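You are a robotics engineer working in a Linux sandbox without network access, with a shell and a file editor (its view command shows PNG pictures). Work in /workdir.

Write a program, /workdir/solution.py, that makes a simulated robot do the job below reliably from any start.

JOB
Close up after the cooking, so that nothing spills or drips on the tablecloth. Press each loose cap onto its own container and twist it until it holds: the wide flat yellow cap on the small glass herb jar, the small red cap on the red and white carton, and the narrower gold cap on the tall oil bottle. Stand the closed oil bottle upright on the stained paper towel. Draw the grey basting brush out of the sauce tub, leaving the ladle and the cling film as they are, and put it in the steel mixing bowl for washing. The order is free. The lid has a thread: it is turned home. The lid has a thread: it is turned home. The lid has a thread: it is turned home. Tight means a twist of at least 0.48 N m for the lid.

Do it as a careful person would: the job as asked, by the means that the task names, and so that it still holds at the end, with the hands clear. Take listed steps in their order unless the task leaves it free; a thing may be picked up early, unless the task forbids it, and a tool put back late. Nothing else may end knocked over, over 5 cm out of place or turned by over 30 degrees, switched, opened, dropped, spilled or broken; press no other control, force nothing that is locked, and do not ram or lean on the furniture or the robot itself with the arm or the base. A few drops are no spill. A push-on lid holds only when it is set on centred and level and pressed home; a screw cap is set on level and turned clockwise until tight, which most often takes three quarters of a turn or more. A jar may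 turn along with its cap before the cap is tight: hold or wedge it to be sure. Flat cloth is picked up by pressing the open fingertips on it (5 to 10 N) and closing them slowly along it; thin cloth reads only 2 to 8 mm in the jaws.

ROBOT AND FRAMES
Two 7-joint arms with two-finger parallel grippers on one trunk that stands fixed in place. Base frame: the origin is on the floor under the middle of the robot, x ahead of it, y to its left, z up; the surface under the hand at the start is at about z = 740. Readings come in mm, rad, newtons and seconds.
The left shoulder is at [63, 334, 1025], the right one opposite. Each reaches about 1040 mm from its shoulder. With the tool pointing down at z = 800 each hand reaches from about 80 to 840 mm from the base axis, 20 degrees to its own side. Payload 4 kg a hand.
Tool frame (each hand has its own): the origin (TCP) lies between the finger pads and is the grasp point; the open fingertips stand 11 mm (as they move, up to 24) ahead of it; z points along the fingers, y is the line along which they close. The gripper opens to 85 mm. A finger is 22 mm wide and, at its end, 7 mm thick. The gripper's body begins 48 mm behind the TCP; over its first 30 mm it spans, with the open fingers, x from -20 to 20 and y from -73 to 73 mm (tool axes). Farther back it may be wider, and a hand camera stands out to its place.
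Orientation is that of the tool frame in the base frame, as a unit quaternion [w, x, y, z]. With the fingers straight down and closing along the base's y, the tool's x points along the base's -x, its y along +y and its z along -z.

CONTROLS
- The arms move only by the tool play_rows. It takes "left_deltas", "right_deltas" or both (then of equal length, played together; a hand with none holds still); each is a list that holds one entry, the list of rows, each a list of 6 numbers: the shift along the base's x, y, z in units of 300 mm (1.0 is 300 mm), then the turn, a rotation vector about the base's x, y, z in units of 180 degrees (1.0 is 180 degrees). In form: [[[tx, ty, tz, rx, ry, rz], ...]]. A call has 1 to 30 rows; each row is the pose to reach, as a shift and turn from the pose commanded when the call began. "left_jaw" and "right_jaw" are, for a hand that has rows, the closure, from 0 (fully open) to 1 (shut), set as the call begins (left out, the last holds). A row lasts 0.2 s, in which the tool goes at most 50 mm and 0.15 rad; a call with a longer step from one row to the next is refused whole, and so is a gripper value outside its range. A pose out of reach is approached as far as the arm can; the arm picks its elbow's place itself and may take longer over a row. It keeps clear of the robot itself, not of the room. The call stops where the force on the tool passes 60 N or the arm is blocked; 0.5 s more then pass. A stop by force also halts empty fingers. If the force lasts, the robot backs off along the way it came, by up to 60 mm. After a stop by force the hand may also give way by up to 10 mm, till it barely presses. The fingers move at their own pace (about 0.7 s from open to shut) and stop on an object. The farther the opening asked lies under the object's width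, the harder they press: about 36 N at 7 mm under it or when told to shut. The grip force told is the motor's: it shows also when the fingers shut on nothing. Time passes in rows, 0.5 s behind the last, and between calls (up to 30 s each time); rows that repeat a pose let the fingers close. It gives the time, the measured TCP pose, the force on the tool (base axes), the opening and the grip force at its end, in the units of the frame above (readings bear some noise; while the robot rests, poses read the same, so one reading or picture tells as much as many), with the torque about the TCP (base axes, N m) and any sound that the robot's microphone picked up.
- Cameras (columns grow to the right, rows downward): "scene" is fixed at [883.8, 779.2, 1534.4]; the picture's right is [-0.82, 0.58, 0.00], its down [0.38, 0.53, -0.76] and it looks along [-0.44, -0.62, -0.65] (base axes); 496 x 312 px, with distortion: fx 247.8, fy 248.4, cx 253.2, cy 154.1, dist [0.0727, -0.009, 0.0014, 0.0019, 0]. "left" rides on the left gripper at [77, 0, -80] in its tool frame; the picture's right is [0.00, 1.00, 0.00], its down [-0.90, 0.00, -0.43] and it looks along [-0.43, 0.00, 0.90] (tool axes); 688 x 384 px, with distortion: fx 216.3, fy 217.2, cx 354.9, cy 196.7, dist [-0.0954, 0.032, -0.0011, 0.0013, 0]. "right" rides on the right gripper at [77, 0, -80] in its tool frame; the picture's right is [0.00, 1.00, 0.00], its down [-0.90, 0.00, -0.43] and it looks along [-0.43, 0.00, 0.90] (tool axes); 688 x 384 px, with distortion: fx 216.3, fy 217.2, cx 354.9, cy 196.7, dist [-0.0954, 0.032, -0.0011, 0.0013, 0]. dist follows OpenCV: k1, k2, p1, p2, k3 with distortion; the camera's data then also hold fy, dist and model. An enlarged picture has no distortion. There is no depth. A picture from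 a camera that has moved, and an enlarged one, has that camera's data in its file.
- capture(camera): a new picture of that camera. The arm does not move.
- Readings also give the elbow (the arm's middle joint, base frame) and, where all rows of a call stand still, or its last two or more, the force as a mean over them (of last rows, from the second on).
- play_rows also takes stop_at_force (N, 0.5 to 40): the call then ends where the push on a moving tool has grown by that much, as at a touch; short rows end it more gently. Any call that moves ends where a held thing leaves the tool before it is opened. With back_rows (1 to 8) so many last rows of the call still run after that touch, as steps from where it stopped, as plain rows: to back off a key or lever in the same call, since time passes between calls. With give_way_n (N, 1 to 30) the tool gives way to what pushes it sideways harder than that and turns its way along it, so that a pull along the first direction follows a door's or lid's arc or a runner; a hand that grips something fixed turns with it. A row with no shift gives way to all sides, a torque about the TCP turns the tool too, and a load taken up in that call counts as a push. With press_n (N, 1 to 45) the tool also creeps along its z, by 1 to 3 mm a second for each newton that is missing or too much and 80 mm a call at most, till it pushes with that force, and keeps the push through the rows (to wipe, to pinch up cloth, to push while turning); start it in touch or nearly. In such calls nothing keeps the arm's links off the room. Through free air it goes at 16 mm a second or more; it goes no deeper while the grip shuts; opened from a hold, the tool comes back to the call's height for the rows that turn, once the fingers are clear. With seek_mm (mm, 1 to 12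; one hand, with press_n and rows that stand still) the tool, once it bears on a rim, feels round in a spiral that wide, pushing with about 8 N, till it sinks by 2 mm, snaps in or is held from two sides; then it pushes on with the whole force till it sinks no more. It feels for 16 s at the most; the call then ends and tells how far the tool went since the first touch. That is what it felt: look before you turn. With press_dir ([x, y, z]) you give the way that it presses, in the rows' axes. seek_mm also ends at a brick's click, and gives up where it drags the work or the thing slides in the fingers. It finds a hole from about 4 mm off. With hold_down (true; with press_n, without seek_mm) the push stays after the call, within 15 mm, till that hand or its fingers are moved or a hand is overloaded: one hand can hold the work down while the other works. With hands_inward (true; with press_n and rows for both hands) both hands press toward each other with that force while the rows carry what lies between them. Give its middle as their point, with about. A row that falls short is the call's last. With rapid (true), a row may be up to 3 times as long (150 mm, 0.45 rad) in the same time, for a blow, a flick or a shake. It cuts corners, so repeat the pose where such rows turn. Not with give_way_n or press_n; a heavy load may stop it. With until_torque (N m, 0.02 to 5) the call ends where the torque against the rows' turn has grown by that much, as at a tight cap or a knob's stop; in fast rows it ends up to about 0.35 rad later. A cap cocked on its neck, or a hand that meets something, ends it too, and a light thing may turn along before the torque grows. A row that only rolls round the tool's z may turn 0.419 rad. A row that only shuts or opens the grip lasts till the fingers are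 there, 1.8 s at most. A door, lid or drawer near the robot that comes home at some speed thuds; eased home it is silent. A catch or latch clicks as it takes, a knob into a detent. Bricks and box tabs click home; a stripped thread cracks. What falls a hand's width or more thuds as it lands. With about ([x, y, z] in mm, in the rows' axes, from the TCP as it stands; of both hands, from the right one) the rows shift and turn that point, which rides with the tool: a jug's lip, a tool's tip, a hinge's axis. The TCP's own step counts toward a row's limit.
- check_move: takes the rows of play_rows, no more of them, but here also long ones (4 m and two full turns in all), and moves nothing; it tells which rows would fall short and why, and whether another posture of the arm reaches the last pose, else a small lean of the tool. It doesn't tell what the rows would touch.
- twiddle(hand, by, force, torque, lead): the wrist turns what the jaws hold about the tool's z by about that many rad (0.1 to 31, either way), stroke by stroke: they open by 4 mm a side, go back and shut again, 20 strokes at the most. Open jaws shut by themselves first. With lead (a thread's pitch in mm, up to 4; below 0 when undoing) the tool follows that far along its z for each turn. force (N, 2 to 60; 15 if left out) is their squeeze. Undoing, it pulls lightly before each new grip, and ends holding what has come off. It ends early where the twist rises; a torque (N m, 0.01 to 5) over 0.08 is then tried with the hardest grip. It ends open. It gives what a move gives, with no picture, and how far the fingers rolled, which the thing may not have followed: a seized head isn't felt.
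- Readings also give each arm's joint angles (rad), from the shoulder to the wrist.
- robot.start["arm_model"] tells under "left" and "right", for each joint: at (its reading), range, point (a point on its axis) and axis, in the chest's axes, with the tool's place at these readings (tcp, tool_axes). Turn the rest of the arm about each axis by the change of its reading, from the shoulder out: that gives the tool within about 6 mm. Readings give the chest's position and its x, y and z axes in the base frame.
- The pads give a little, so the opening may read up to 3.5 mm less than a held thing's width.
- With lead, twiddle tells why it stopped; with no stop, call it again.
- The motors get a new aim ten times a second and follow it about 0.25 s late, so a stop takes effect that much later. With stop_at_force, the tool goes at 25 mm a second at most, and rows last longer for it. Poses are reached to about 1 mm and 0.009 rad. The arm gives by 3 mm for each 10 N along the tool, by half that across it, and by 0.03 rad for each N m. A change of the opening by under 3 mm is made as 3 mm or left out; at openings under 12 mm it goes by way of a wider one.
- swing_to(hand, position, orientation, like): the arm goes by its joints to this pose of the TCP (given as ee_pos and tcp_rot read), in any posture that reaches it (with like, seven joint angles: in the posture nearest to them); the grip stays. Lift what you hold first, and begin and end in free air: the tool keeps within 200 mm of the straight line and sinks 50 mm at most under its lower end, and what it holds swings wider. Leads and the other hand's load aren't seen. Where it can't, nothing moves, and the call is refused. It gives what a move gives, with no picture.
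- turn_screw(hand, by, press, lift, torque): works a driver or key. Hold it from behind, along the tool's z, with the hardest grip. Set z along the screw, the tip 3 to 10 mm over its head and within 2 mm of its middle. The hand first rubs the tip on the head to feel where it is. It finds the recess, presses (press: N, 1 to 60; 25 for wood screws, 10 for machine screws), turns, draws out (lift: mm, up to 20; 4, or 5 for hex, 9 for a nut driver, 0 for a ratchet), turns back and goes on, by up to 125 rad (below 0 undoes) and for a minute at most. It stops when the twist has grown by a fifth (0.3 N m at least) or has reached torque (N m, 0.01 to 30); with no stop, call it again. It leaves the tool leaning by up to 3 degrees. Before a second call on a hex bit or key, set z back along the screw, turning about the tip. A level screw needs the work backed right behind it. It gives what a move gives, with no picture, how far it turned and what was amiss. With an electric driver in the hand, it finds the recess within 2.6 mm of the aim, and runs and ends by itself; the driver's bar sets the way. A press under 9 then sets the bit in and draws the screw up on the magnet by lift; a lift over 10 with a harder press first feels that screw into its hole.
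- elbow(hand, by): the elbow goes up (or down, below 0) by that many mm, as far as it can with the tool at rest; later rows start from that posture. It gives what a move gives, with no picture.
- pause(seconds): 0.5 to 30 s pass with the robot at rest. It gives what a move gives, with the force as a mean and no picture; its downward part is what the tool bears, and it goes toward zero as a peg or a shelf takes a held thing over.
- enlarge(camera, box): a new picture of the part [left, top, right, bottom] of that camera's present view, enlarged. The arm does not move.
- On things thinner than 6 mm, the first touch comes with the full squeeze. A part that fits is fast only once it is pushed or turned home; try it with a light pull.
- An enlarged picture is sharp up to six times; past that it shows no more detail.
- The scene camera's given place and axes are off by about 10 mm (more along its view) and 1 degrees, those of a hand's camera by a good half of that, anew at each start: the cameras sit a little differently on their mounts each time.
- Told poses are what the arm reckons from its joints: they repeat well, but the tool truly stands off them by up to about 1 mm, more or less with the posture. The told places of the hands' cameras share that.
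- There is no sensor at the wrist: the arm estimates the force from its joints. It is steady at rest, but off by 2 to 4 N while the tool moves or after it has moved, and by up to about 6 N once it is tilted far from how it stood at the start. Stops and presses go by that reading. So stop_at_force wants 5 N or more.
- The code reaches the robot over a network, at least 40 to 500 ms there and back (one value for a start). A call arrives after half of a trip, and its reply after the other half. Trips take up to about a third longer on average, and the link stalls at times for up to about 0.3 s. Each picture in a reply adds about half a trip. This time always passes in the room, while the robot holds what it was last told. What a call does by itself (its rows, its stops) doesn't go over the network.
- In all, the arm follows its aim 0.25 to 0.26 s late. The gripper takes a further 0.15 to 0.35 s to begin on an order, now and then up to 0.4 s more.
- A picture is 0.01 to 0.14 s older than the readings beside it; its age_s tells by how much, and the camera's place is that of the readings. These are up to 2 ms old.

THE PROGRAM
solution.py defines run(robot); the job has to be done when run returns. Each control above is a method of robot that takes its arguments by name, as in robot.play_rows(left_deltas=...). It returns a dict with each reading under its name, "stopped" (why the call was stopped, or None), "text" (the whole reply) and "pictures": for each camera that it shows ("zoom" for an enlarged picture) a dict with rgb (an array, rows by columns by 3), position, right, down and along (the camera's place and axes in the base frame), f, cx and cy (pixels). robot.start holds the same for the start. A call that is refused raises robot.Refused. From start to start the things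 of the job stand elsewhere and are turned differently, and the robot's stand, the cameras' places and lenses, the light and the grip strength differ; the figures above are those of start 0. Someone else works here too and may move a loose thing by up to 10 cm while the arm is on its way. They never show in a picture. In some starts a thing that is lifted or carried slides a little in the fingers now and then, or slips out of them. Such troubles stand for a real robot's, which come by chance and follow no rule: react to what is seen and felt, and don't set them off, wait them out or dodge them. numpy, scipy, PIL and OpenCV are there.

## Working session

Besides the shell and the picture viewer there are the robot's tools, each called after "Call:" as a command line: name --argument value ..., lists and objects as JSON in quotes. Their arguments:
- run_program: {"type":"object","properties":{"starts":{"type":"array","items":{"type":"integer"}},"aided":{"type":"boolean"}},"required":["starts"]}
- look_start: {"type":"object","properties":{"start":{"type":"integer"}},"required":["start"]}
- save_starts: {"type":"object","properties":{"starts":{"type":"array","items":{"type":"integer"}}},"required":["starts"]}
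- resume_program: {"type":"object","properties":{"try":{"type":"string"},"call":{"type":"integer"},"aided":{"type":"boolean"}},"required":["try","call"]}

Start 0 reads:
time_s: 0.0
left_ee_pos: [459.5, 11.0, 1171.7]
left_tcp_rot: [0.0, 0.001, 1.0, 0.0]
left_wrist_force: [0.0, 0.0, 0.0]
left_torque: [0.0, 0.0, 0.0]
left_width: 85.1
left_grip_force: 0.0
left_joint angles: [0.613, 0.531, -0.143, 0.744, 0.075, 1.869, 2.429]
left_elbow: [237.1, 212.0, 1388.1]
right_ee_pos: [337.4, -312.2, 1222.1]
right_tcp_rot: [0.0, 0.0, 1.0, 0.0]
right_wrist_force: [0.0, 0.0, 0.0]
right_torque: [0.0, 0.0, 0.0]
right_width: 85.1
right_grip_force: 0.2
right_joint angles: [1.827, -0.433, 1.051, 1.374, 0.405, 1.963, 2.485]
right_elbow: [111.8, -493.9, 1408.9]
chest position: [0.1, 0.0, 1024.9]
chest axes: [[1.0, 0.0, 0.0], [0.0, 1.0, 0.0], [0.0, 0.0, 1.0]]
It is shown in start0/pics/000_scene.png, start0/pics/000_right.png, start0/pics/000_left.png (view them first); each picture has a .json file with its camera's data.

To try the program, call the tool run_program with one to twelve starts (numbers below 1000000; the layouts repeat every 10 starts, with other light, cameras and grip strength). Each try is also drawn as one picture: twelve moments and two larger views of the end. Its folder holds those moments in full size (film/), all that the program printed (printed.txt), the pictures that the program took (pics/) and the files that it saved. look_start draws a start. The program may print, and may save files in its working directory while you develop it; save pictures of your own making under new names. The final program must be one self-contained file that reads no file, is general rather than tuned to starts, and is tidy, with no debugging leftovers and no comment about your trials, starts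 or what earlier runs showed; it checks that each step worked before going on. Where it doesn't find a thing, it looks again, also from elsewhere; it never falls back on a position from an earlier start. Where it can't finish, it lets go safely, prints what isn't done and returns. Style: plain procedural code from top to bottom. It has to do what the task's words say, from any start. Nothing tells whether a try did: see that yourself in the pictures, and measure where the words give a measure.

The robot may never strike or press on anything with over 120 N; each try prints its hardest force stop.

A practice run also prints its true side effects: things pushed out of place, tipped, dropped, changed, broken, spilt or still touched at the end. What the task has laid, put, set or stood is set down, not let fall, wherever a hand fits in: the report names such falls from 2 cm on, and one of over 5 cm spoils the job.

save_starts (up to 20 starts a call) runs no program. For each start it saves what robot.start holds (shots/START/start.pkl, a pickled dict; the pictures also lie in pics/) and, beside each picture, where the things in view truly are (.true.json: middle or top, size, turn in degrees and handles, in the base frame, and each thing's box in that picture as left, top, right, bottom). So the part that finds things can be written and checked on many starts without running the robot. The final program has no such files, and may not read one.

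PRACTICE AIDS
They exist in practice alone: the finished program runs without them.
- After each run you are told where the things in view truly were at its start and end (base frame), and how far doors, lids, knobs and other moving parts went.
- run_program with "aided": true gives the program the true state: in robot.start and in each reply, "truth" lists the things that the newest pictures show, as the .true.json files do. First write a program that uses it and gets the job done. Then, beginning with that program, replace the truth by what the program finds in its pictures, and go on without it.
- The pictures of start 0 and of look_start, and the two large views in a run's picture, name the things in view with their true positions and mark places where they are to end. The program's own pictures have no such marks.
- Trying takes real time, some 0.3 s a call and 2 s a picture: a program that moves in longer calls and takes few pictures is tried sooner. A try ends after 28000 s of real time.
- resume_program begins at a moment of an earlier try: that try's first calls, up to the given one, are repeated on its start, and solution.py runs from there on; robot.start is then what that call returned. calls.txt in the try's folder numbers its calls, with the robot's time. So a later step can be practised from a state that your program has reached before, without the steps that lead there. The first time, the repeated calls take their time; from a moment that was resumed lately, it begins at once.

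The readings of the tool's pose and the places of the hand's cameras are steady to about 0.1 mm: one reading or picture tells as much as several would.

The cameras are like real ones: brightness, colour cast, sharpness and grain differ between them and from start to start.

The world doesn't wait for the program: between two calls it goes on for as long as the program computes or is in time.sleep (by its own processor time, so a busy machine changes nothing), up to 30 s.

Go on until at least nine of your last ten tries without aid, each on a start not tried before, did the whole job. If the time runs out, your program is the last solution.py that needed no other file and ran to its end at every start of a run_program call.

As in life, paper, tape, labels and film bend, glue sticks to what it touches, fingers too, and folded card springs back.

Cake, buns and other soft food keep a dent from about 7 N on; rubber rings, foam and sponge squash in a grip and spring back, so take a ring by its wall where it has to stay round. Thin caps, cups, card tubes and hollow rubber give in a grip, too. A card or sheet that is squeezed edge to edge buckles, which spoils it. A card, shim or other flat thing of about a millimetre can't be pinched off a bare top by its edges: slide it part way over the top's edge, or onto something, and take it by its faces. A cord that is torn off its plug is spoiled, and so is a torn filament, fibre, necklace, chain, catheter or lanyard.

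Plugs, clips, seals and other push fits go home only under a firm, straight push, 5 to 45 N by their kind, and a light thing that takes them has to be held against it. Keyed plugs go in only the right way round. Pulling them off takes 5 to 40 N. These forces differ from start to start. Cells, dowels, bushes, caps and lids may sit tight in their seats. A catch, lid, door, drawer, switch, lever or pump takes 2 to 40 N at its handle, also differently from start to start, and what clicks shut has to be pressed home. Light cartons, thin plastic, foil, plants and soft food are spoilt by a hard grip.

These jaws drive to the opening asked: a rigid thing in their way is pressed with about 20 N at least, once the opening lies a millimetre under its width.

```bash
cd /workdir; ls -laR . | head -50; cat start0/pics/*.json; nproc; free -g; python3 -c "import numpy, scipy, cv2, PIL; print(numpy.__version__, scipy.__version__, cv2.__version__, PIL.__version__)"; pip list 2>/dev/null
```

```text
.:
total 16
drwxr-xr-x  4 agent agent 4096 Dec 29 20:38 .
drwxr-xr-x 22 root  root  4096 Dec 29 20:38 ..
drwxr-xr-x  2 agent agent 4096 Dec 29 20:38 pics
drwxr-xr-x  3 agent agent 4096 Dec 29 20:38 start0

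./pics:
total 8
drwxr-xr-x 2 agent agent 4096 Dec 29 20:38 .
drwxr-xr-x 4 agent agent 4096 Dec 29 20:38 ..

./start0:
total 12
drwxr-xr-x 3 agent agent 4096 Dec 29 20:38 .
drwxr-xr-x 4 agent agent 4096 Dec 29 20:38 ..
drwxr-xr-x 2 agent agent 4096 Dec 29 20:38 pics

./start0/pics:
total 1004
drwxr-xr-x 2 agent agent   4096 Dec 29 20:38 .
drwxr-xr-x 3 agent agent   4096 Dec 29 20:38 ..
-rw-r--r-- 1 agent agent    270 Jan  1  1970 000_left.json
-rw-r--r-- 1 agent agent 339843 Jan  1  1970 000_left.png
-rw-r--r-- 1 agent agent    272 Jan  1  1970 000_right.json
-rw-r--r-- 1 agent agent 405805 Jan  1  1970 000_right.png
-rw-r--r-- 1 agent agent    271 Jan  1  1970 000_scene.json
-rw-r--r-- 1 agent agent 256244 Jan  1  1970 000_scene.png
{"position": [382.8, 11.0, 1250.9], "right": [-0.0004, 1.0, 0.0005], "down": [0.9033, 0.0001, 0.4292], "along": [0.4292, 0.0007, -0.9033], "f": 216.3, "cx": 354.9, "cy": 196.7, "fy": 217.2, "dist": [-0.0954, 0.032, -0.0011, 0.0013, 0], "model": "radial", "age_s": 0.031}{"position": [260.3, -312.1, 1300.7], "right": [-0.0018, 1.0, 0.0007], "down": [0.9036, 0.0013, 0.4284], "along": [0.4284, 0.0015, -0.9036], "f": 216.3, "cx": 354.9, "cy": 196.7, "fy": 217.2, "dist": [-0.0954, 0.032, -0.0011, 0.0013, 0], "model": "radial", "age_s": 0.044}{"position": [883.8, 779.2, 1534.4], "right": [-0.8154, 0.5789, 0.0], "down": [0.3752, 0.5285, -0.7616], "along": [-0.4408, -0.621, -0.6481], "f": 247.8, "cx": 253.2, "cy": 154.1, "fy": 248.4, "dist": [0.0727, -0.009, 0.0014, 0.0019, 0], "model": "radial", "age_s": 0.03}2
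               total        used        free      shared  buff/cache   available
Mem:               3           0           3           0           0           3
Swap:              0           0           0
2.3.5 1.16.1 4.12.0 12.3.0
```

View /workdir/start0/pics/000_scene.png

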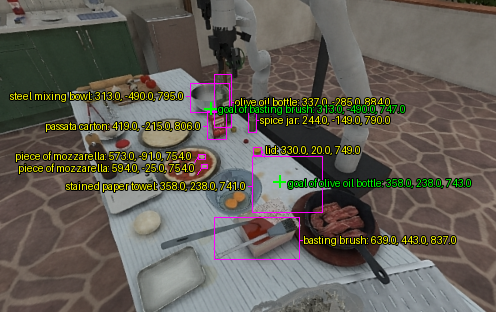

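View /workdir/start0/pics/000_right.png

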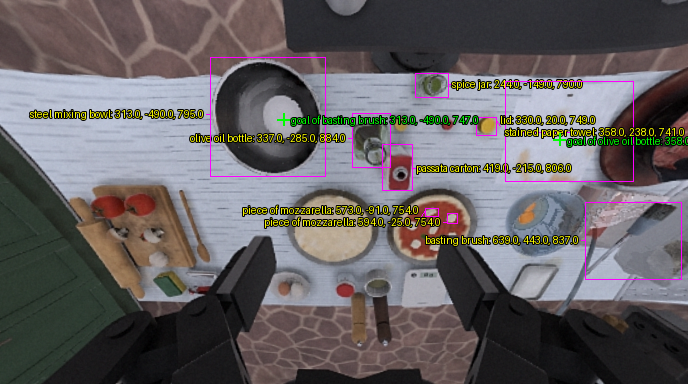

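View /workdir/start0/pics/000_left.png

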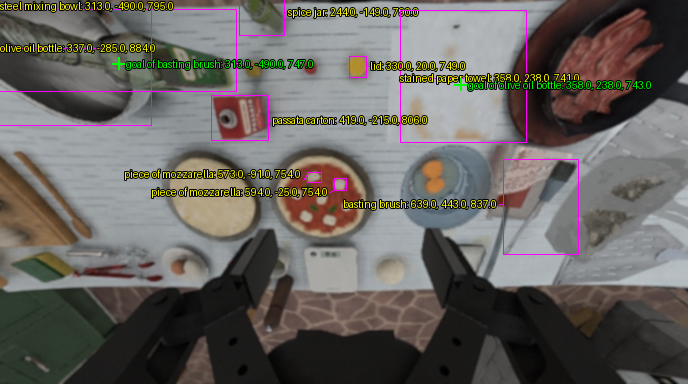

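Call:
save_starts --starts '[0,1,2,3,4,5,6,7,8,9,10,11,12,13,14,15,16,17,18,19]'

```text
shots/0: start.pkl, pics/000_scene.true.json, pics/000_right.true.json, pics/000_left.true.json
shots/1: start.pkl, pics/000_scene.true.json, pics/000_right.true.json, pics/000_left.true.json
shots/2: start.pkl, pics/000_scene.true.json, pics/000_right.true.json, pics/000_left.true.json
shots/3: start.pkl, pics/000_scene.true.json, pics/000_right.true.json, pics/000_left.true.json
shots/4: start.pkl, pics/000_scene.true.json, pics/000_right.true.json, pics/000_left.true.json
shots/5: start.pkl, pics/000_scene.true.json, pics/000_right.true.json, pics/000_left.true.json
shots/6: start.pkl, pics/000_scene.true.json, pics/000_right.true.json, pics/000_left.true.json
shots/7: start.pkl, pics/000_scene.true.json, pics/000_right.true.json, pics/000_left.true.json
shots/8: start.pkl, pics/000_scene.true.json, pics/000_right.true.json, pics/000_left.true.json
shots/9: start.pkl, pics/000_scene.true.json, pics/000_right.true.json, pics/000_left.true.json
shots/10: start.pkl, pics/000_scene.true.json, pics/000_right.true.json, pics/000_left.true.json
shots/11: start.pkl, pics/000_scene.true.json, pics/000_right.true.json, pics/000_left.true.json
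shots/12: start.pkl, pics/000_scene.true.json, pics/000_right.true.json, pics/000_left.true.json
shots/13: start.pkl, pics/000_scene.true.json, pics/000_right.true.json, pics/000_left.true.json
shots/14: start.pkl, pics/000_scene.true.json, pics/000_right.true.json, pics/000_left.true.json
shots/15: start.pkl, pics/000_scene.true.json, pics/000_right.true.json, pics/000_left.true.json
shots/16: start.pkl, pics/000_scene.true.json, pics/000_right.true.json, pics/000_left.true.json
shots/17: start.pkl, pics/000_scene.true.json, pics/000_right.true.json, pics/000_left.true.json
shots/18: start.pkl, pics/000_scene.true.json, pics/000_right.true.json, pics/000_left.true.json
shots/19: start.pkl, pics/000_scene.true.json, pics/000_right.true.json, pics/000_left.true.json
```

```bash
cd /workdir; ls -R shots/0; cat shots/0/pics/000_right.true.json; echo; cat shots/0/pics/000_scene.true.json; python3 -c "
import pickle
s=pickle.load(open('shots/0/start.pkl','rb'))
for k,v in s.items():
    if k=='pictures':
        for c,p in v.items():
            print(c,{a:(b if a!='rgb' else b.shape) for a,b in p.items()})
    else: print(k,v)
"
```

```text
shots/0:
pics
start.pkl

shots/0/pics:
000_left.json
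000_left.png
000_left.true.json
000_right.json
000_right.png
000_right.true.json
000_scene.json
000_scene.png
000_scene.true.json
{"time_s": 0.0, "things": [{"name": "spice jar", "centre": [244.0, -149.0, 790.0], "size": [43.0, 43.0, 100.0], "yaw": -22.0, "tilt": 0, "foot_top_z": [740.0, 840.0], "box": [415, 73, 448, 97]}, {"name": "passata carton", "centre": [419.0, -215.0, 806.0], "size": [75.0, 47.0, 133.0], "yaw": 0.0, "tilt": 0, "foot_top_z": [740.0, 873.0], "box": [382, 144, 412, 190]}, {"name": "olive oil bottle", "centre": [337.0, -285.0, 884.0], "size": [62.0, 62.0, 288.0], "yaw": -173.0, "tilt": 0, "foot_top_z": [740.0, 1028.0], "box": [352, 113, 390, 167]}, {"name": "stained paper towel", "centre": [358.0, 238.0, 741.0], "corners": [[482.0, 353.0, 740.0], [230.0, 351.0, 740.0], [233.0, 123.0, 740.0], [483.0, 125.0, 741.0]], "top_z": 749.0, "own_corners": [[233.0, 123.0, 740.0], [483.0, 125.0, 741.0], [482.0, 353.0, 740.0], [230.0, 351.0, 740.0]], "lies_open": 1.0, "box": [505, 81, 633, 181]}, {"name": "basting brush", "centre": [639.0, 443.0, 837.0], "size": [270.0, 41.0, 18.0], "yaw": -11.0, "tilt": 3, "foot_top_z": [821.0, 853.0], "box": [585, 202, 681, 279]}, {"name": "steel mixing bowl", "centre": [313.0, -490.0, 795.0], "size": [229.0, 225.0, 110.0], "yaw": 4.0, "tilt": 0, "foot_top_z": [740.0, 850.0], "box": [210, 57, 325, 176]}, {"name": "lid", "centre": [330.0, 20.0, 749.0], "size": [39.0, 39.0, 18.0], "yaw": 0.0, "tilt": 0, "foot_top_z": [740.0, 758.0], "box": [476, 117, 496, 135]}, {"name": "piece of mozzarella", "centre": [594.0, -25.0, 754.0], "size": [31.0, 28.0, 6.0], "yaw": 167.0, "tilt": 0, "foot_top_z": [751.0, 757.0], "box": [447, 213, 457, 223]}, {"name": "piece of mozzarella", "centre": [573.0, -91.0, 754.0], "size": [35.0, 21.0, 5.0], "yaw":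 114.0, "tilt": 0, "foot_top_z": [751.0, 756.0], "box": [425, 208, 438, 216]}]}
{"time_s": 0.0, "things": [{"name": "spice jar", "centre": [244.0, -149.0, 790.0], "size": [43.0, 43.0, 100.0], "yaw": -22.0, "tilt": 0, "foot_top_z": [740.0, 840.0], "box": [248, 113, 256, 132]}, {"name": "passata carton", "centre": [419.0, -215.0, 806.0], "size": [75.0, 47.0, 133.0], "yaw": 0.0, "tilt": 0, "foot_top_z": [740.0, 873.0], "box": [207, 111, 226, 139]}, {"name": "olive oil bottle", "centre": [337.0, -285.0, 884.0], "size": [62.0, 62.0, 288.0], "yaw": -173.0, "tilt": 0, "foot_top_z": [740.0, 1028.0], "box": [214, 74, 231, 127]}, {"name": "stained paper towel", "centre": [358.0, 238.0, 741.0], "corners": [[482.0, 353.0, 740.0], [230.0, 351.0, 740.0], [233.0, 123.0, 740.0], [483.0, 125.0, 741.0]], "top_z": 749.0, "own_corners": [[233.0, 123.0, 740.0], [483.0, 125.0, 741.0], [482.0, 353.0, 740.0], [230.0, 351.0, 740.0]], "lies_open": 1.0, "box": [252, 156, 322, 212]}, {"name": "basting brush", "centre": [639.0, 443.0, 837.0], "size": [270.0, 41.0, 18.0], "yaw": -11.0, "tilt": 3, "foot_top_z": [821.0, 853.0], "box": [214, 217, 299, 259]}, {"name": "steel mixing bowl", "centre": [313.0, -490.0, 795.0], "size": [229.0, 225.0, 110.0], "yaw": 4.0, "tilt": 0, "foot_top_z": [740.0, 850.0], "box": [190, 83, 229, 112]}, {"name": "lid", "centre": [330.0, 20.0, 749.0], "size": [39.0, 39.0, 18.0], "yaw": 0.0, "tilt": 0, "foot_top_z": [740.0, 758.0], "box": [253, 147, 261, 155]}, {"name": "piece of mozzarella", "centre": [594.0, -25.0, 754.0], "size": [31.0, 28.0, 6.0], "yaw": 167.0, "tilt": 0, "foot_top_z": [751.0, 757.0], "box": [201, 164, 207, 168]}, {"name": "piece of mozzarella", "centre": [573.0, -91.0, 754.0], "size": [35.0, 21.0, 5.0], "yaw": 114.0, "tilt": 0, "foot_top_z": [751.0, 756.0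], "box": [198, 154, 205, 159]}]}stopped None
text time_s: 0.0
left_ee_pos: [459.5, 11.0, 1171.7]
left_tcp_rot: [0.0, 0.001, 1.0, 0.0]
left_wrist_force: [0.0, 0.0, 0.0]
left_torque: [0.0, 0.0, 0.0]
left_width: 85.1
left_grip_force: 0.0
left_joint angles: [0.613, 0.531, -0.143, 0.744, 0.075, 1.869, 2.429]
left_elbow: [237.1, 212.0, 1388.1]
right_ee_pos: [337.4, -312.2, 1222.1]
right_tcp_rot: [0.0, 0.0, 1.0, 0.0]
right_wrist_force: [0.0, 0.0, 0.0]
right_torque: [0.0, 0.0, 0.0]
right_width: 85.1
right_grip_force: 0.2
right_joint angles: [1.827, -0.433, 1.051, 1.374, 0.405, 1.963, 2.485]
right_elbow: [111.8, -493.9, 1408.9]
chest position: [0.1, 0.0, 1024.9]
chest axes: [[1.0, 0.0, 0.0], [0.0, 1.0, 0.0], [0.0, 0.0, 1.0]]
time_s 0.0
left_ee_pos [459.5, 11.0, 1171.7]
left_tcp_rot [0.0, 0.001, 1.0, 0.0]
left_wrist_force [0.0, 0.0, 0.0]
left_torque [0.0, 0.0, 0.0]
left_width 85.1
left_grip_force 0.0
left_joint angles [0.613, 0.531, -0.143, 0.744, 0.075, 1.869, 2.429]
left_elbow [237.1, 212.0, 1388.1]
right_ee_pos [337.4, -312.2, 1222.1]
right_tcp_rot [0.0, 0.0, 1.0, 0.0]
right_wrist_force [0.0, 0.0, 0.0]
right_torque [0.0, 0.0, 0.0]
right_width 85.1
right_grip_force 0.2
right_joint angles [1.827, -0.433, 1.051, 1.374, 0.405, 1.963, 2.485]
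right_elbow [111.8, -493.9, 1408.9]
chest position [0.1, 0.0, 1024.9]
chest axes [[1.0, 0.0, 0.0], [0.0, 1.0, 0.0], [0.0, 0.0, 1.0]]
scene {'position': array([ 883.8,  779.2, 1534.4]), 'right': array([-0.8154,  0.5789,  0.    ]), 'down': array([ 0.3752,  0.5285, -0.7616]), 'along': array([-0.4408, -0.621 , -0.6481]), 'f': 247.8, 'cx': 253.2, 'cy': 154.1, 'fy': 248.4, 'dist': array([ 0.0727, -0.009 ,  0.0014,  0.0019,  0.    ]), 'model': 'radial', 'age_s': 0.03, 'rgb': (312, 496, 3)}
right {'position': array([ 260.3, -312.1, 1300.7]), 'right': array([-1.8e-03,  1.0e+00,  7.0e-04]), 'down': array([0.9036, 0.0013, 0.4284]), 'along': array([ 0.4284,  0.0015, -0.9036]), 'f': 216.3, 'cx': 354.9, 'cy': 196.7, 'fy': 217.2, 'dist': array([-0.0954,  0.032 , -0.0011,  0.0013,  0.    ]), 'model': 'radial', 'age_s': 0.044, 'rgb': (384, 688, 3)}
left {'position': array([ 382.8,   11. , 1250.9]), 'right': array([-4.e-04,  1.e+00,  5.e-04]), 'down': array([9.033e-01, 1.000e-04, 4.292e-01]), 'along': array([ 4.292e-01,  7.000e-04, -9.033e-01]), 'f': 216.3, 'cx': 354.9, 'cy': 196.7, 'fy': 217.2, 'dist': array([-0.0954,  0.032 , -0.0011,  0.0013,  0.    ]), 'model': 'radial', 'age_s': 0.031, 'rgb': (384, 688, 3)}
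arm_model {'left': {'at': [0.61261, 0.53093, -0.14242, 0.74438, 0.07592, 1.86977, 2.4295], 'range': [[-3.05433, 3.05433], [-2.19911, 2.19911], [-3.05433, 3.05433], [0.03491, 2.53073], [-3.05433, 3.05433], [-2.04204, 2.04204], [-3.05433, 3.05433]], 'point': [[60.0, 330.0, -128.4], [63.1, 334.4, 0.0], [153.9, 278.4, 181.4], [236.8, 212.4, 363.3], [383.1, 77.4, 425.2], [459.5, 11.0, 456.5], [459.5, 10.9, 289.0]], 'axis': [[0.0, 0.0, -1.0], [0.575, 0.8182, 0.0], [0.4142, -0.2911, 0.8624], [0.6694, 0.7394, -0.0719], [0.7225, -0.6254, 0.2948], [0.6543, 0.7562, 0.0005], [0.0005, 0.0002, -1.0]], 'slides': [False, False, False, False, False, False, False], 'tcp': [459.6, 10.9, 147.0], 'tool_axes': [[-1.0, 0.0012, -0.0005], [0.0012, 1.0, 0.0002], [0.0005, 0.0002, -1.0]]}, 'right': {'at': [1.82649, -0.43337, 1.05121, 1.37375, 0.40492, 1.9628, 2.48587], 'range': [[-3.05433, 3.05433], [-2.19911, 2.19911], [-3.05433, 3.05433], [0.03491, 2.53073], [-3.05433, 3.05433], [-2.04204, 2.04204], [-3.05433, 3.05433]], 'point': [[60.0, -330.0, -128.4], [65.2, -328.6, 0.0], [93.7, -412.5, 190.9], [111.7, -493.9, 384.2], [260.1, -372.5, 466.2], [337.6, -312.6, 506.7], [337.4, -312.4, 339.2]], 'axis': [[0.0, 0.0, 1.0], [-0.9675, -0.2529, 0.0], [-0.1062, 0.4063, -0.9075], [-0.6797, 0.6365, 0.3645], [-0.7325, -0.5633, -0.3822], [-0.6097, 0.7926, 0.0005], [0.0002, -0.0004, 1.0]], 'slides': [False, False, False, False, False, False, False], 'tcp': [337.4, -312.4, 197.2], 'tool_axes': [[-1.0, 0.0, 0.0002], [0.0, 1.0, 0.0004], [-0.0002, 0.0004, -1.0]]}}
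```

```bash
cd /workdir; cat > dump.py <<'E'
import json,pickle,sys
for s in range(20):
    T={}
    for c in ['scene','left','right']:
        for t in json.load(open(f'shots/{s}/pics/000_{c}.true.json'))['things']:
            T[(t['name'],tuple(t['centre']))]=t
    st=pickle.load(open(f'shots/{s}/start.pkl','rb'))
    print('---',s,st['left_ee_pos'],st['right_ee_pos'],st['left_tcp_rot'],st['right_tcp_rot'],st['chest position'],st['scene']['position'] if 'scene' in st else st['pictures']['scene']['position'])
    for k,t in sorted(T.items()):
        if 'mozz' in k[0]: continue
        print('   ',t['name'],t['centre'],t.get('size'),t.get('yaw'),t.get('tilt'),t.get('foot_top_z'),t.get('corners',''))
E
python3 dump.py
```

```text
--- 0 [459.5, 11.0, 1171.7] [337.4, -312.2, 1222.1] [0.0, 0.001, 1.0, 0.0] [0.0, 0.0, 1.0, 0.0] [0.1, 0.0, 1024.9] [ 883.8  779.2 1534.4]
    basting brush [639.0, 443.0, 837.0] [270.0, 41.0, 18.0] -11.0 3 [821.0, 853.0] 
    lid [330.0, 20.0, 749.0] [39.0, 39.0, 18.0] 0.0 0 [740.0, 758.0] 
    olive oil bottle [337.0, -285.0, 884.0] [62.0, 62.0, 288.0] -173.0 0 [740.0, 1028.0] 
    passata carton [419.0, -215.0, 806.0] [75.0, 47.0, 133.0] 0.0 0 [740.0, 873.0] 
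    spice jar [244.0, -149.0, 790.0] [43.0, 43.0, 100.0] -22.0 0 [740.0, 840.0] 
    stained paper towel [358.0, 238.0, 741.0] None None None None [[482.0, 353.0, 740.0], [230.0, 351.0, 740.0], [233.0, 123.0, 740.0], [483.0, 125.0, 741.0]]
    steel mixing bowl [313.0, -490.0, 795.0] [229.0, 225.0, 110.0] 4.0 0 [740.0, 850.0] 
--- 1 [371.9, 56.7, 1139.3] [316.7, -333.5, 1214.9] [0.0, 0.0, 1.0, 0.0] [0.001, 0.0, 1.0, 0.0] [0.1, -0.1, 1024.8] [  26.1  -20.8 1487.7]
    basting brush [739.0, 393.0, 837.0] [270.0, 41.0, 18.0] -11.0 3 [821.0, 853.0] 
    clean paper towel [478.0, 155.0, 740.0] None None None None [[592.0, 270.0, 740.0], [364.0, 270.0, 740.0], [364.0, 40.0, 740.0], [592.0, 40.0, 740.0]]
    lid [430.0, -130.0, 745.0] [27.0, 27.0, 11.0] 0.0 0 [740.0, 751.0] 
    lid [430.0, -30.0, 749.0] [39.0, 39.0, 18.0] 0.0 0 [740.0, 758.0] 
    olive oil bottle [508.0, -356.0, 884.0] [62.0, 62.0, 288.0] -141.0 0 [740.0, 1028.0] 
    passata carton [519.0, -216.0, 806.0] [75.0, 47.0, 133.0] -134.0 0 [740.0, 873.0] 
    spice jar [368.0, -206.0, 790.0] [43.0, 43.0, 100.0] -68.0 0 [740.0, 840.0] 
    stained paper towel [458.0, 188.0, 741.0] None None None None [[582.0, 303.0, 740.0], [330.0, 301.0, 740.0], [333.0, 73.0, 740.0], [583.0, 75.0, 741.0]]
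    steel mixing bowl [419.0, -608.0, 795.0] [229.0, 225.0, 110.0] -101.0 0 [740.0, 850.0] 
--- 2 [358.1, 117.2, 1180.4] [416.4, -194.8, 1138.9] [0.0, -0.002, 1.0, -0.001] [0.0, 0.001, 1.0, -0.001] [0.1, 0.1, 1024.6] [  21.1   -7.9 1479.6]
    basting brush [689.0, 493.0, 837.0] [270.0, 41.0, 18.0] -11.0 3 [821.0, 853.0] 
    lid [380.0, -150.0, 750.0] [33.0, 33.0, 20.0] 0.0 0 [740.0, 760.0] 
    lid [380.0, -30.0, 745.0] [27.0, 27.0, 11.0] 0.0 0 [740.0, 751.0] 
    lid [380.0, 70.0, 749.0] [39.0, 39.0, 18.0] 0.0 0 [740.0, 758.0] 
    olive oil bottle [441.0, -223.0, 884.0] [62.0, 62.0, 288.0] -81.0 0 [740.0, 1028.0] 
    passata carton [373.0, -86.0, 806.0] [75.0, 47.0, 133.0] -9.0 0 [740.0, 873.0] 
    spice jar [316.0, 14.0, 790.0] [43.0, 43.0, 100.0] -137.0 0 [740.0, 840.0] 
    stained paper towel [408.0, 288.0, 741.0] None None None None [[532.0, 403.0, 740.0], [280.0, 401.0, 740.0], [283.0, 173.0, 740.0], [533.0, 175.0, 741.0]]
    steel mixing bowl [357.0, -475.0, 795.0] [229.0, 225.0, 110.0] 171.0 0 [740.0, 850.0] 
--- 3 [459.8, 13.2, 1139.1] [353.8, -411.1, 1206.5] [0.0, -0.001, 1.0, -0.001] [-0.001, -0.001, 1.0, -0.001] [0.0, -0.2, 1024.7] [ -397.2 -1603.4  1932.3]
    basting brush [639.0, 393.0, 837.0] [270.0, 41.0, 18.0] -11.0 3 [821.0, 853.0] 
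    clean paper towel [378.0, 155.0, 740.0] None None None None [[492.0, 270.0, 740.0], [264.0, 270.0, 740.0], [264.0, 40.0, 740.0], [492.0, 40.0, 740.0]]
    egg yolk [557.0, 160.0, 749.0] None None None None [[569.0, 182.0, 746.0], [536.0, 172.0, 746.0], [549.0, 137.0, 748.0], [577.0, 147.0, 747.0]]
    egg yolk [599.0, 172.0, 749.0] None None None None [[599.0, 196.0, 747.0], [578.0, 174.0, 747.0], [603.0, 147.0, 748.0], [621.0, 169.0, 748.0]]
    glass bowl [583.0, 171.0, 783.0] [208.0, 205.0, 85.0] 0.0 0 [740.0, 825.0] 
    lid [330.0, -130.0, 745.0] [27.0, 27.0, 11.0] 0.0 0 [740.0, 751.0] 
    lid [330.0, -30.0, 749.0] [39.0, 39.0, 18.0] 0.0 0 [740.0, 758.0] 
    olive oil bottle [268.0, -439.0, 884.0] [62.0, 62.0, 288.0] -24.0 0 [740.0, 1028.0] 
    passata carton [390.0, -132.0, 806.0] [75.0, 47.0, 133.0] -89.0 0 [740.0, 873.0] 
    spice jar [248.0, -180.0, 790.0] [43.0, 43.0, 100.0] -1.0 0 [740.0, 840.0] 
    stained paper towel [358.0, 188.0, 741.0] None None None None [[482.0, 303.0, 740.0], [230.0, 301.0, 740.0], [233.0, 73.0, 740.0], [483.0, 75.0, 741.0]]
    steel mixing bowl [348.0, -651.0, 795.0] [229.0, 225.0, 110.0] -174.0 0 [740.0, 850.0] 
--- 4 [351.9, 132.8, 1216.4] [384.9, -252.3, 1138.6] [0.0, 0.0, 1.0, 0.0] [0.0, 0.0, 1.0, 0.001] [-0.2, 0.1, 1024.8] [ 746.  1157.5 1793.6]
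    basting brush [689.0, 493.0, 837.0] [270.0, 41.0, 18.0] -11.0 3 [821.0, 853.0] 
    lid [380.0, -150.0, 750.0] [33.0, 33.0, 20.0] 0.0 0 [740.0, 760.0] 
    olive oil bottle [370.0, -230.0, 884.0] [62.0, 62.0, 288.0] 86.0 0 [740.0, 1028.0] 
    passata carton [308.0, -64.0, 806.0] [75.0, 47.0, 133.0] 167.0 0 [740.0, 873.0] 
    spice jar [444.0, -62.0, 790.0] [43.0, 43.0, 100.0] -18.0 0 [740.0, 840.0] 
    stained paper towel [408.0, 288.0, 741.0] None None None None [[532.0, 403.0, 740.0], [280.0, 401.0, 740.0], [283.0, 173.0, 740.0], [533.0, 175.0, 741.0]]
    steel mixing bowl [392.0, -478.0, 795.0] [229.0, 225.0, 110.0] 82.0 0 [740.0, 850.0] 
--- 5 [362.9, 98.1, 1139.3] [382.0, -255.8, 1170.7] [0.0, 0.0, 1.0, -0.001] [0.001, -0.001, 1.0, -0.001] [0.1, -0.0, 1024.8] [  28.1  -14.8 1485.7]
    basting brush [639.0, 443.0, 837.0] [270.0, 41.0, 18.0] -11.0 3 [821.0, 853.0] 
    clean paper towel [378.0, 205.0, 740.0] None None None None [[492.0, 320.0, 740.0], [264.0, 320.0, 740.0], [264.0, 90.0, 740.0], [492.0, 90.0, 740.0]]
    glass bowl [583.0, 221.0, 783.0] [208.0, 205.0, 85.0] 0.0 0 [740.0, 825.0] 
    lid [330.0, -200.0, 750.0] [33.0, 33.0, 20.0] 0.0 0 [740.0, 760.0] 
    lid [330.0, -80.0, 745.0] [27.0, 27.0, 11.0] 0.0 0 [740.0, 751.0] 
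    lid [330.0, 20.0, 749.0] [39.0, 39.0, 18.0] 0.0 0 [740.0, 758.0] 
    olive oil bottle [286.0, -297.0, 884.0] [62.0, 62.0, 288.0] -30.0 0 [740.0, 1028.0] 
    passata carton [404.0, -38.0, 806.0] [75.0, 47.0, 133.0] -120.0 0 [740.0, 873.0] 
    spice jar [248.0, -51.0, 790.0] [43.0, 43.0, 100.0] 111.0 0 [740.0, 840.0] 
    stained paper towel [358.0, 238.0, 741.0] None None None None [[482.0, 353.0, 740.0], [230.0, 351.0, 740.0], [233.0, 123.0, 740.0], [483.0, 125.0, 741.0]]
    steel mixing bowl [315.0, -559.0, 795.0] [229.0, 225.0, 110.0] 171.0 0 [740.0, 850.0] 
--- 6 [368.5, 76.5, 1139.3] [309.8, -213.5, 1212.1] [0.001, 0.0, 1.0, 0.0] [0.0, 0.0, 1.0, 0.0] [0.3, -0.1, 1024.8] [  14.7  -12.6 1474.1]
    basting brush [639.0, 443.0, 837.0] [270.0, 41.0, 18.0] -11.0 3 [821.0, 853.0] 
    clean paper towel [378.0, 205.0, 740.0] None None None None [[492.0, 320.0, 740.0], [264.0, 320.0, 740.0], [264.0, 90.0, 740.0], [492.0, 90.0, 740.0]]
    glass bowl [583.0, 221.0, 783.0] [208.0, 205.0, 85.0] 0.0 0 [740.0, 825.0] 
    lid [330.0, -80.0, 745.0] [27.0, 27.0, 11.0] 0.0 0 [740.0, 751.0] 
    lid [330.0, 20.0, 749.0] [39.0, 39.0, 18.0] 0.0 0 [740.0, 758.0] 
    olive oil bottle [334.0, -276.0, 884.0] [62.0, 62.0, 288.0] 14.0 0 [740.0, 1028.0] 
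    passata carton [271.0, -173.0, 806.0] [75.0, 47.0, 133.0] -79.0 0 [740.0, 873.0] 
    spice jar [388.0, -91.0, 790.0] [43.0, 43.0, 100.0] -69.0 0 [740.0, 840.0] 
    stained paper towel [358.0, 238.0, 741.0] None None None None [[482.0, 353.0, 740.0], [230.0, 351.0, 740.0], [233.0, 123.0, 740.0], [483.0, 125.0, 741.0]]
    steel mixing bowl [353.0, -538.0, 795.0] [229.0, 225.0, 110.0] 180.0 0 [740.0, 850.0] 
--- 7 [368.3, 78.7, 1138.7] [417.9, -347.6, 1139.0] [0.0, -0.001, 1.0, 0.001] [0.001, 0.0, 1.0, 0.0] [-0.0, -0.2, 1025.0] [  13.3  -17.2 1473.8]
    basting brush [739.0, 443.0, 837.0] [270.0, 41.0, 18.0] -11.0 3 [821.0, 853.0] 
    clean paper towel [478.0, 205.0, 740.0] None None None None [[592.0, 320.0, 740.0], [364.0, 320.0, 740.0], [364.0, 90.0, 740.0], [592.0, 90.0, 740.0]]
    lid [430.0, -200.0, 750.0] [33.0, 33.0, 20.0] 0.0 0 [740.0, 760.0] 
    lid [430.0, -80.0, 745.0] [27.0, 27.0, 11.0] 0.0 0 [740.0, 751.0] 
    lid [430.0, 20.0, 749.0] [39.0, 39.0, 18.0] 0.0 0 [740.0, 758.0] 
    olive oil bottle [526.0, -240.0, 884.0] [62.0, 62.0, 288.0] -84.0 0 [740.0, 1028.0] 
    passata carton [349.0, -287.0, 806.0] [75.0, 47.0, 133.0] -158.0 0 [740.0, 873.0] 
    spice jar [530.0, -122.0, 790.0] [43.0, 43.0, 100.0] 30.0 0 [740.0, 840.0] 
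    stained paper towel [458.0, 238.0, 741.0] None None None None [[582.0, 353.0, 740.0], [330.0, 351.0, 740.0], [333.0, 123.0, 740.0], [583.0, 125.0, 741.0]]
    steel mixing bowl [428.0, -612.0, 795.0] [229.0, 225.0, 110.0] 173.0 0 [740.0, 850.0] 
--- 8 [440.4, 131.7, 1139.1] [406.7, -215.0, 1170.4] [0.0, 0.0, 1.0, 0.0] [0.001, 0.0, 1.0, 0.001] [-0.0, -0.1, 1024.8] [  91.4  823.3 1607. ]
    basting brush [689.0, 493.0, 837.0] [270.0, 41.0, 18.0] -11.0 3 [821.0, 853.0] 
    clean paper towel [428.0, 255.0, 740.0] None None None None [[542.0, 370.0, 740.0], [314.0, 370.0, 740.0], [314.0, 140.0, 740.0], [542.0, 140.0, 740.0]]
    egg yolk [607.0, 260.0, 749.0] None None None None [[619.0, 282.0, 746.0], [586.0, 272.0, 746.0], [599.0, 237.0, 748.0], [627.0, 247.0, 747.0]]
    glass bowl [633.0, 271.0, 783.0] [208.0, 205.0, 85.0] 0.0 0 [740.0, 825.0] 
    lid [380.0, -150.0, 750.0] [33.0, 33.0, 20.0] 0.0 0 [740.0, 760.0] 
    lid [380.0, -30.0, 745.0] [27.0, 27.0, 11.0] 0.0 0 [740.0, 751.0] 
    lid [380.0, 70.0, 749.0] [39.0, 39.0, 18.0] 0.0 0 [740.0, 758.0] 
    olive oil bottle [435.0, -233.0, 884.0] [62.0, 62.0, 288.0] -164.0 0 [740.0, 1028.0] 
    passata carton [460.0, -90.0, 806.0] [75.0, 47.0, 133.0] 0.0 0 [740.0, 873.0] 
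    spice jar [319.0, -84.0, 790.0] [43.0, 43.0, 100.0] -123.0 0 [740.0, 840.0] 
    stained paper towel [408.0, 288.0, 741.0] None None None None [[532.0, 403.0, 740.0], [280.0, 401.0, 740.0], [283.0, 173.0, 740.0], [533.0, 175.0, 741.0]]
    steel mixing bowl [385.0, -477.0, 795.0] [229.0, 225.0, 110.0] -8.0 0 [740.0, 850.0] 
--- 9 [541.0, 48.5, 1138.7] [423.2, -341.5, 1139.3] [0.0, 0.0, 1.0, 0.0] [0.001, 0.001, 1.0, 0.0] [0.2, -0.0, 1024.7] [1032.1 -477.1 1833.8]
    basil leaf [654.0, -109.0, 752.0] [30.0, 16.0, 1.0] 140.0 0 [751.0, 752.0] 
    basil leaf [716.0, -45.0, 752.0] [30.0, 16.0, 1.0] 130.0 0 [751.0, 752.0] 
    basting brush [689.0, 443.0, 837.0] [270.0, 41.0, 18.0] -11.0 3 [821.0, 853.0] 
    egg yolk [607.0, 210.0, 749.0] None None None None [[619.0, 232.0, 746.0], [586.0, 222.0, 746.0], [599.0, 187.0, 748.0], [627.0, 197.0, 747.0]]
    glass bowl [633.0, 221.0, 783.0] [208.0, 205.0, 85.0] 0.0 0 [740.0, 825.0] 
    lid [380.0, -200.0, 750.0] [33.0, 33.0, 20.0] 0.0 0 [740.0, 760.0] 
    lid [380.0, 20.0, 749.0] [39.0, 39.0, 18.0] 0.0 0 [740.0, 758.0] 
    olive oil bottle [377.0, -314.0, 884.0] [62.0, 62.0, 288.0] 20.0 0 [740.0, 1028.0] 
    passata carton [460.0, -140.0, 806.0] [75.0, 47.0, 133.0] 0.0 0 [740.0, 873.0] 
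    spice jar [378.0, -140.0, 790.0] [43.0, 43.0, 100.0] 41.0 0 [740.0, 840.0] 
    stained paper towel [408.0, 238.0, 741.0] None None None None [[532.0, 353.0, 740.0], [280.0, 351.0, 740.0], [283.0, 123.0, 740.0], [533.0, 125.0, 741.0]]
    steel mixing bowl [397.0, -516.0, 795.0] [229.0, 225.0, 110.0] -83.0 0 [740.0, 850.0] 
--- 10 [542.2, 36.9, 1138.4] [372.7, -269.8, 1186.5] [0.0, 0.0, 1.0, 0.0] [0.001, 0.001, 1.0, 0.0] [-0.0, -0.1, 1024.9] [ 760.1  827.1 1532.1]
    basil leaf [604.0, -109.0, 752.0] [30.0, 16.0, 1.0] 140.0 0 [751.0, 752.0] 
    basil leaf [666.0, -45.0, 752.0] [30.0, 16.0, 1.0] 130.0 0 [751.0, 752.0] 
    basting brush [639.0, 443.0, 837.0] [270.0, 41.0, 18.0] -11.0 3 [821.0, 853.0] 
    glass bowl [583.0, 221.0, 783.0] [208.0, 205.0, 85.0] 0.0 0 [740.0, 825.0] 
    margherita pizza [640.0, -75.0, 750.0] [236.0, 236.0, 13.0] 40.0 0 [744.0, 757.0] 
    olive oil bottle [337.0, -285.0, 884.0] [62.0, 62.0, 288.0] -173.0 0 [740.0, 1028.0] 
    passata carton [419.0, -215.0, 806.0] [75.0, 47.0, 133.0] 0.0 0 [740.0, 873.0] 
    pizza pan [640.0, -75.0, 747.0] [280.0, 280.0, 14.0] 0.0 0 [740.0, 754.0] 
    spice jar [244.0, -149.0, 790.0] [43.0, 43.0, 100.0] -22.0 0 [740.0, 840.0] 
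    stained paper towel [358.0, 238.0, 741.0] None None None None [[482.0, 353.0, 740.0], [230.0, 351.0, 740.0], [233.0, 123.0, 740.0], [483.0, 125.0, 741.0]]
    steel mixing bowl [313.0, -490.0, 795.0] [229.0, 225.0, 110.0] 4.0 0 [740.0, 850.0] 
--- 11 [459.6, 17.2, 1139.2] [322.6, -328.6, 1222.4] [0.0, -0.001, 1.0, -0.001] [0.0, 0.001, 1.0, -0.001] [0.1, 0.0, 1024.9] [  26.   -22.8 1488.2]
    basting brush [739.0, 393.0, 837.0] [270.0, 41.0, 18.0] -11.0 3 [821.0, 853.0] 
    clean paper towel [478.0, 155.0, 740.0] None None None None [[592.0, 270.0, 740.0], [364.0, 270.0, 740.0], [364.0, 40.0, 740.0], [592.0, 40.0, 740.0]]
    lid [430.0, -130.0, 745.0] [27.0, 27.0, 11.0] 0.0 0 [740.0, 751.0] 
    lid [430.0, -30.0, 749.0] [39.0, 39.0, 18.0] 0.0 0 [740.0, 758.0] 
    olive oil bottle [508.0, -356.0, 884.0] [62.0, 62.0, 288.0] -141.0 0 [740.0, 1028.0] 
    passata carton [519.0, -216.0, 806.0] [75.0, 47.0, 133.0] -134.0 0 [740.0, 873.0] 
    spice jar [368.0, -206.0, 790.0] [43.0, 43.0, 100.0] -68.0 0 [740.0, 840.0] 
    stained paper towel [458.0, 188.0, 741.0] None None None None [[582.0, 303.0, 740.0], [330.0, 301.0, 740.0], [333.0, 73.0, 740.0], [583.0, 75.0, 741.0]]
    steel mixing bowl [419.0, -608.0, 795.0] [229.0, 225.0, 110.0] -101.0 0 [740.0, 850.0] 
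--- 12 [420.6, 186.2, 1139.3] [337.4, -166.2, 1183.8] [0.001, 0.0, 1.0, -0.001] [0.0, 0.0, 1.0, 0.0] [-0.0, -0.1, 1024.8] [  22.7  -11.3 1481.7]
    basting brush [689.0, 493.0, 837.0] [270.0, 41.0, 18.0] -11.0 3 [821.0, 853.0] 
    clean paper towel [428.0, 255.0, 740.0] None None None None [[542.0, 370.0, 740.0], [314.0, 370.0, 740.0], [314.0, 140.0, 740.0], [542.0, 140.0, 740.0]]
    cling film [587.0, 461.0, 817.0] [109.0, 135.0, 30.0] -7.0 0 [802.0, 832.0] 
    egg yolk [607.0, 260.0, 749.0] None None None None [[619.0, 282.0, 746.0], [586.0, 272.0, 746.0], [599.0, 237.0, 748.0], [627.0, 247.0, 747.0]]
    glass bowl [633.0, 271.0, 783.0] [208.0, 205.0, 85.0] 0.0 0 [740.0, 825.0] 
    lid [380.0, -150.0, 750.0] [33.0, 33.0, 20.0] 0.0 0 [740.0, 760.0] 
    lid [380.0, -30.0, 745.0] [27.0, 27.0, 11.0] 0.0 0 [740.0, 751.0] 
    lid [380.0, 70.0, 749.0] [39.0, 39.0, 18.0] 0.0 0 [740.0, 758.0] 
    olive oil bottle [441.0, -223.0, 884.0] [62.0, 62.0, 288.0] -81.0 0 [740.0, 1028.0] 
    passata carton [373.0, -86.0, 806.0] [75.0, 47.0, 133.0] -9.0 0 [740.0, 873.0] 
    spice jar [316.0, 14.0, 790.0] [43.0, 43.0, 100.0] -137.0 0 [740.0, 840.0] 
    stained paper towel [408.0, 288.0, 741.0] None None None None [[532.0, 403.0, 740.0], [280.0, 401.0, 740.0], [283.0, 173.0, 740.0], [533.0, 175.0, 741.0]]
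    steel mixing bowl [357.0, -475.0, 795.0] [229.0, 225.0, 110.0] 171.0 0 [740.0, 850.0] 
--- 13 [459.4, 19.1, 1201.7] [390.6, -377.2, 1169.7] [0.001, 0.0, 1.0, -0.001] [0.0, -0.001, 1.0, 0.0] [0.2, -0.0, 1024.8] [-358.  -468.1 1789.4]
    basting brush [639.0, 393.0, 837.0] [270.0, 41.0, 18.0] -11.0 3 [821.0, 853.0] 
    lid [330.0, -250.0, 750.0] [33.0, 33.0, 20.0] 0.0 0 [740.0, 760.0] 
    olive oil bottle [268.0, -439.0, 884.0] [62.0, 62.0, 288.0] -24.0 0 [740.0, 1028.0] 
    passata carton [390.0, -132.0, 806.0] [75.0, 47.0, 133.0] -89.0 0 [740.0, 873.0] 
    spice jar [248.0, -180.0, 790.0] [43.0, 43.0, 100.0] -1.0 0 [740.0, 840.0] 
    stained paper towel [358.0, 188.0, 741.0] None None None None [[482.0, 303.0, 740.0], [230.0, 301.0, 740.0], [233.0, 73.0, 740.0], [483.0, 75.0, 741.0]]
    steel mixing bowl [348.0, -651.0, 795.0] [229.0, 225.0, 110.0] -174.0 0 [740.0, 850.0] 
--- 14 [432.6, 158.2, 1139.6] [382.8, -254.6, 1139.6] [0.001, -0.002, 1.0, 0.0] [0.0, -0.001, 1.0, 0.0] [0.3, -0.1, 1024.9] [ 742.6 -698.5 1815.2]
    basting brush [689.0, 493.0, 837.0] [270.0, 41.0, 18.0] -11.0 3 [821.0, 853.0] 
    clean paper towel [428.0, 255.0, 740.0] None None None None [[542.0, 370.0, 740.0], [314.0, 370.0, 740.0], [314.0, 140.0, 740.0], [542.0, 140.0, 740.0]]
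    egg yolk [607.0, 260.0, 749.0] None None None None [[619.0, 282.0, 746.0], [586.0, 272.0, 746.0], [599.0, 237.0, 748.0], [627.0, 247.0, 747.0]]
    glass bowl [633.0, 271.0, 783.0] [208.0, 205.0, 85.0] 0.0 0 [740.0, 825.0] 
    lid [380.0, -150.0, 750.0] [33.0, 33.0, 20.0] 0.0 0 [740.0, 760.0] 
    lid [380.0, -30.0, 745.0] [27.0, 27.0, 11.0] 0.0 0 [740.0, 751.0] 
    lid [380.0, 70.0, 749.0] [39.0, 39.0, 18.0] 0.0 0 [740.0, 758.0] 
    olive oil bottle [370.0, -230.0, 884.0] [62.0, 62.0, 288.0] 86.0 0 [740.0, 1028.0] 
    passata carton [308.0, -64.0, 806.0] [75.0, 47.0, 133.0] 167.0 0 [740.0, 873.0] 
    spice jar [444.0, -62.0, 790.0] [43.0, 43.0, 100.0] -18.0 0 [740.0, 840.0] 
    stained paper towel [408.0, 288.0, 741.0] None None None None [[532.0, 403.0, 740.0], [280.0, 401.0, 740.0], [283.0, 173.0, 740.0], [533.0, 175.0, 741.0]]
    steel mixing bowl [392.0, -478.0, 795.0] [229.0, 225.0, 110.0] 82.0 0 [740.0, 850.0] 
--- 15 [364.2, 93.7, 1139.5] [315.3, -205.8, 1211.8] [0.0, 0.001, 1.0, 0.0] [0.0, 0.0, 1.0, 0.0] [-0.1, 0.1, 1024.9] [   3.   -17.  1465.9]
    basting brush [639.0, 443.0, 837.0] [270.0, 41.0, 18.0] -11.0 3 [821.0, 853.0] 
    clean paper towel [378.0, 205.0, 740.0] None None None None [[492.0, 320.0, 740.0], [264.0, 320.0, 740.0], [264.0, 90.0, 740.0], [492.0, 90.0, 740.0]]
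    glass bowl [583.0, 221.0, 783.0] [208.0, 205.0, 85.0] 0.0 0 [740.0, 825.0] 
    lid [330.0, -80.0, 745.0] [27.0, 27.0, 11.0] 0.0 0 [740.0, 751.0] 
    lid [330.0, 20.0, 749.0] [39.0, 39.0, 18.0] 0.0 0 [740.0, 758.0] 
    olive oil bottle [286.0, -297.0, 884.0] [62.0, 62.0, 288.0] -30.0 0 [740.0, 1028.0] 
    passata carton [404.0, -38.0, 806.0] [75.0, 47.0, 133.0] -120.0 0 [740.0, 873.0] 
    spice jar [248.0, -51.0, 790.0] [43.0, 43.0, 100.0] 111.0 0 [740.0, 840.0] 
    stained paper towel [358.0, 238.0, 741.0] None None None None [[482.0, 353.0, 740.0], [230.0, 351.0, 740.0], [233.0, 123.0, 740.0], [483.0, 125.0, 741.0]]
    steel mixing bowl [315.0, -559.0, 795.0] [229.0, 225.0, 110.0] 171.0 0 [740.0, 850.0] 
--- 16 [458.9, 41.0, 1182.8] [373.9, -266.7, 1208.3] [0.001, -0.001, 1.0, 0.0] [0.0, 0.0, 1.0, -0.001] [-0.2, -0.1, 1024.8] [ -108.  -1026.7  1201.1]
    basting brush [639.0, 443.0, 837.0] [270.0, 41.0, 18.0] -11.0 3 [821.0, 853.0] 
    lid [330.0, 20.0, 749.0] [39.0, 39.0, 18.0] 0.0 0 [740.0, 758.0] 
    olive oil bottle [334.0, -276.0, 884.0] [62.0, 62.0, 288.0] 14.0 0 [740.0, 1028.0] 
    passata carton [271.0, -173.0, 806.0] [75.0, 47.0, 133.0] -79.0 0 [740.0, 873.0] 
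    spice jar [388.0, -91.0, 790.0] [43.0, 43.0, 100.0] -69.0 0 [740.0, 840.0] 
    stained paper towel [358.0, 238.0, 741.0] None None None None [[482.0, 353.0, 740.0], [230.0, 351.0, 740.0], [233.0, 123.0, 740.0], [483.0, 125.0, 741.0]]
    steel mixing bowl [353.0, -538.0, 795.0] [229.0, 225.0, 110.0] 180.0 0 [740.0, 850.0] 
--- 17 [455.7, 62.6, 1139.2] [375.3, -265.8, 1199.1] [0.0, 0.0, 1.0, 0.0] [0.001, 0.001, 1.0, 0.0] [-0.0, -0.1, 1024.9] [  17.2  -16.4 1477.1]
    basting brush [739.0, 443.0, 837.0] [270.0, 41.0, 18.0] -11.0 3 [821.0, 853.0] 
    clean paper towel [478.0, 205.0, 740.0] None None None None [[592.0, 320.0, 740.0], [364.0, 320.0, 740.0], [364.0, 90.0, 740.0], [592.0, 90.0, 740.0]]
    lid [430.0, -80.0, 745.0] [27.0, 27.0, 11.0] 0.0 0 [740.0, 751.0] 
    lid [430.0, 20.0, 749.0] [39.0, 39.0, 18.0] 0.0 0 [740.0, 758.0] 
    olive oil bottle [526.0, -240.0, 884.0] [62.0, 62.0, 288.0] -84.0 0 [740.0, 1028.0] 
    passata carton [349.0, -287.0, 806.0] [75.0, 47.0, 133.0] -158.0 0 [740.0, 873.0] 
    spice jar [530.0, -122.0, 790.0] [43.0, 43.0, 100.0] 30.0 0 [740.0, 840.0] 
    stained paper towel [458.0, 238.0, 741.0] None None None None [[582.0, 353.0, 740.0], [330.0, 351.0, 740.0], [333.0, 123.0, 740.0], [583.0, 125.0, 741.0]]
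    steel mixing bowl [428.0, -612.0, 795.0] [229.0, 225.0, 110.0] 173.0 0 [740.0, 850.0] 
--- 18 [350.4, 135.9, 1191.5] [401.3, -225.0, 1179.1] [-0.001, 0.001, 1.0, -0.001] [0.002, 0.001, 1.0, 0.001] [-0.1, -0.2, 1024.8] [  97.9 1470.  2042.2]
    basting brush [689.0, 493.0, 837.0] [270.0, 41.0, 18.0] -11.0 3 [821.0, 853.0] 
    lid [380.0, -150.0, 750.0] [33.0, 33.0, 20.0] 0.0 0 [740.0, 760.0] 
    lid [380.0, 70.0, 749.0] [39.0, 39.0, 18.0] 0.0 0 [740.0, 758.0] 
    olive oil bottle [435.0, -233.0, 884.0] [62.0, 62.0, 288.0] -164.0 0 [740.0, 1028.0] 
    passata carton [460.0, -90.0, 806.0] [75.0, 47.0, 133.0] 0.0 0 [740.0, 873.0] 
    spice jar [319.0, -84.0, 790.0] [43.0, 43.0, 100.0] -123.0 0 [740.0, 840.0] 
    stained paper towel [408.0, 288.0, 741.0] None None None None [[532.0, 403.0, 740.0], [280.0, 401.0, 740.0], [283.0, 173.0, 740.0], [533.0, 175.0, 741.0]]
    steel mixing bowl [385.0, -477.0, 795.0] [229.0, 225.0, 110.0] -8.0 0 [740.0, 850.0] 
--- 19 [374.5, 33.5, 1248.0] [380.1, -259.3, 1164.3] [0.0, 0.0, 1.0, 0.0] [0.001, 0.001, 1.0, 0.0] [0.1, 0.1, 1024.7] [ 888.4  722.8 1655. ]
    basting brush [689.0, 443.0, 837.0] [270.0, 41.0, 18.0] -11.0 3 [821.0, 853.0] 
    lid [380.0, -200.0, 750.0] [33.0, 33.0, 20.0] 0.0 0 [740.0, 760.0] 
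    olive oil bottle [377.0, -314.0, 884.0] [62.0, 62.0, 288.0] 20.0 0 [740.0, 1028.0] 
    passata carton [460.0, -140.0, 806.0] [75.0, 47.0, 133.0] 0.0 0 [740.0, 873.0] 
    spice jar [378.0, -140.0, 790.0] [43.0, 43.0, 100.0] 41.0 0 [740.0, 840.0] 
    stained paper towel [408.0, 238.0, 741.0] None None None None [[532.0, 353.0, 740.0], [280.0, 351.0, 740.0], [283.0, 123.0, 740.0], [533.0, 125.0, 741.0]]
    steel mixing bowl [397.0, -516.0, 795.0] [229.0, 225.0, 110.0] -83.0 0 [740.0, 850.0] 
```

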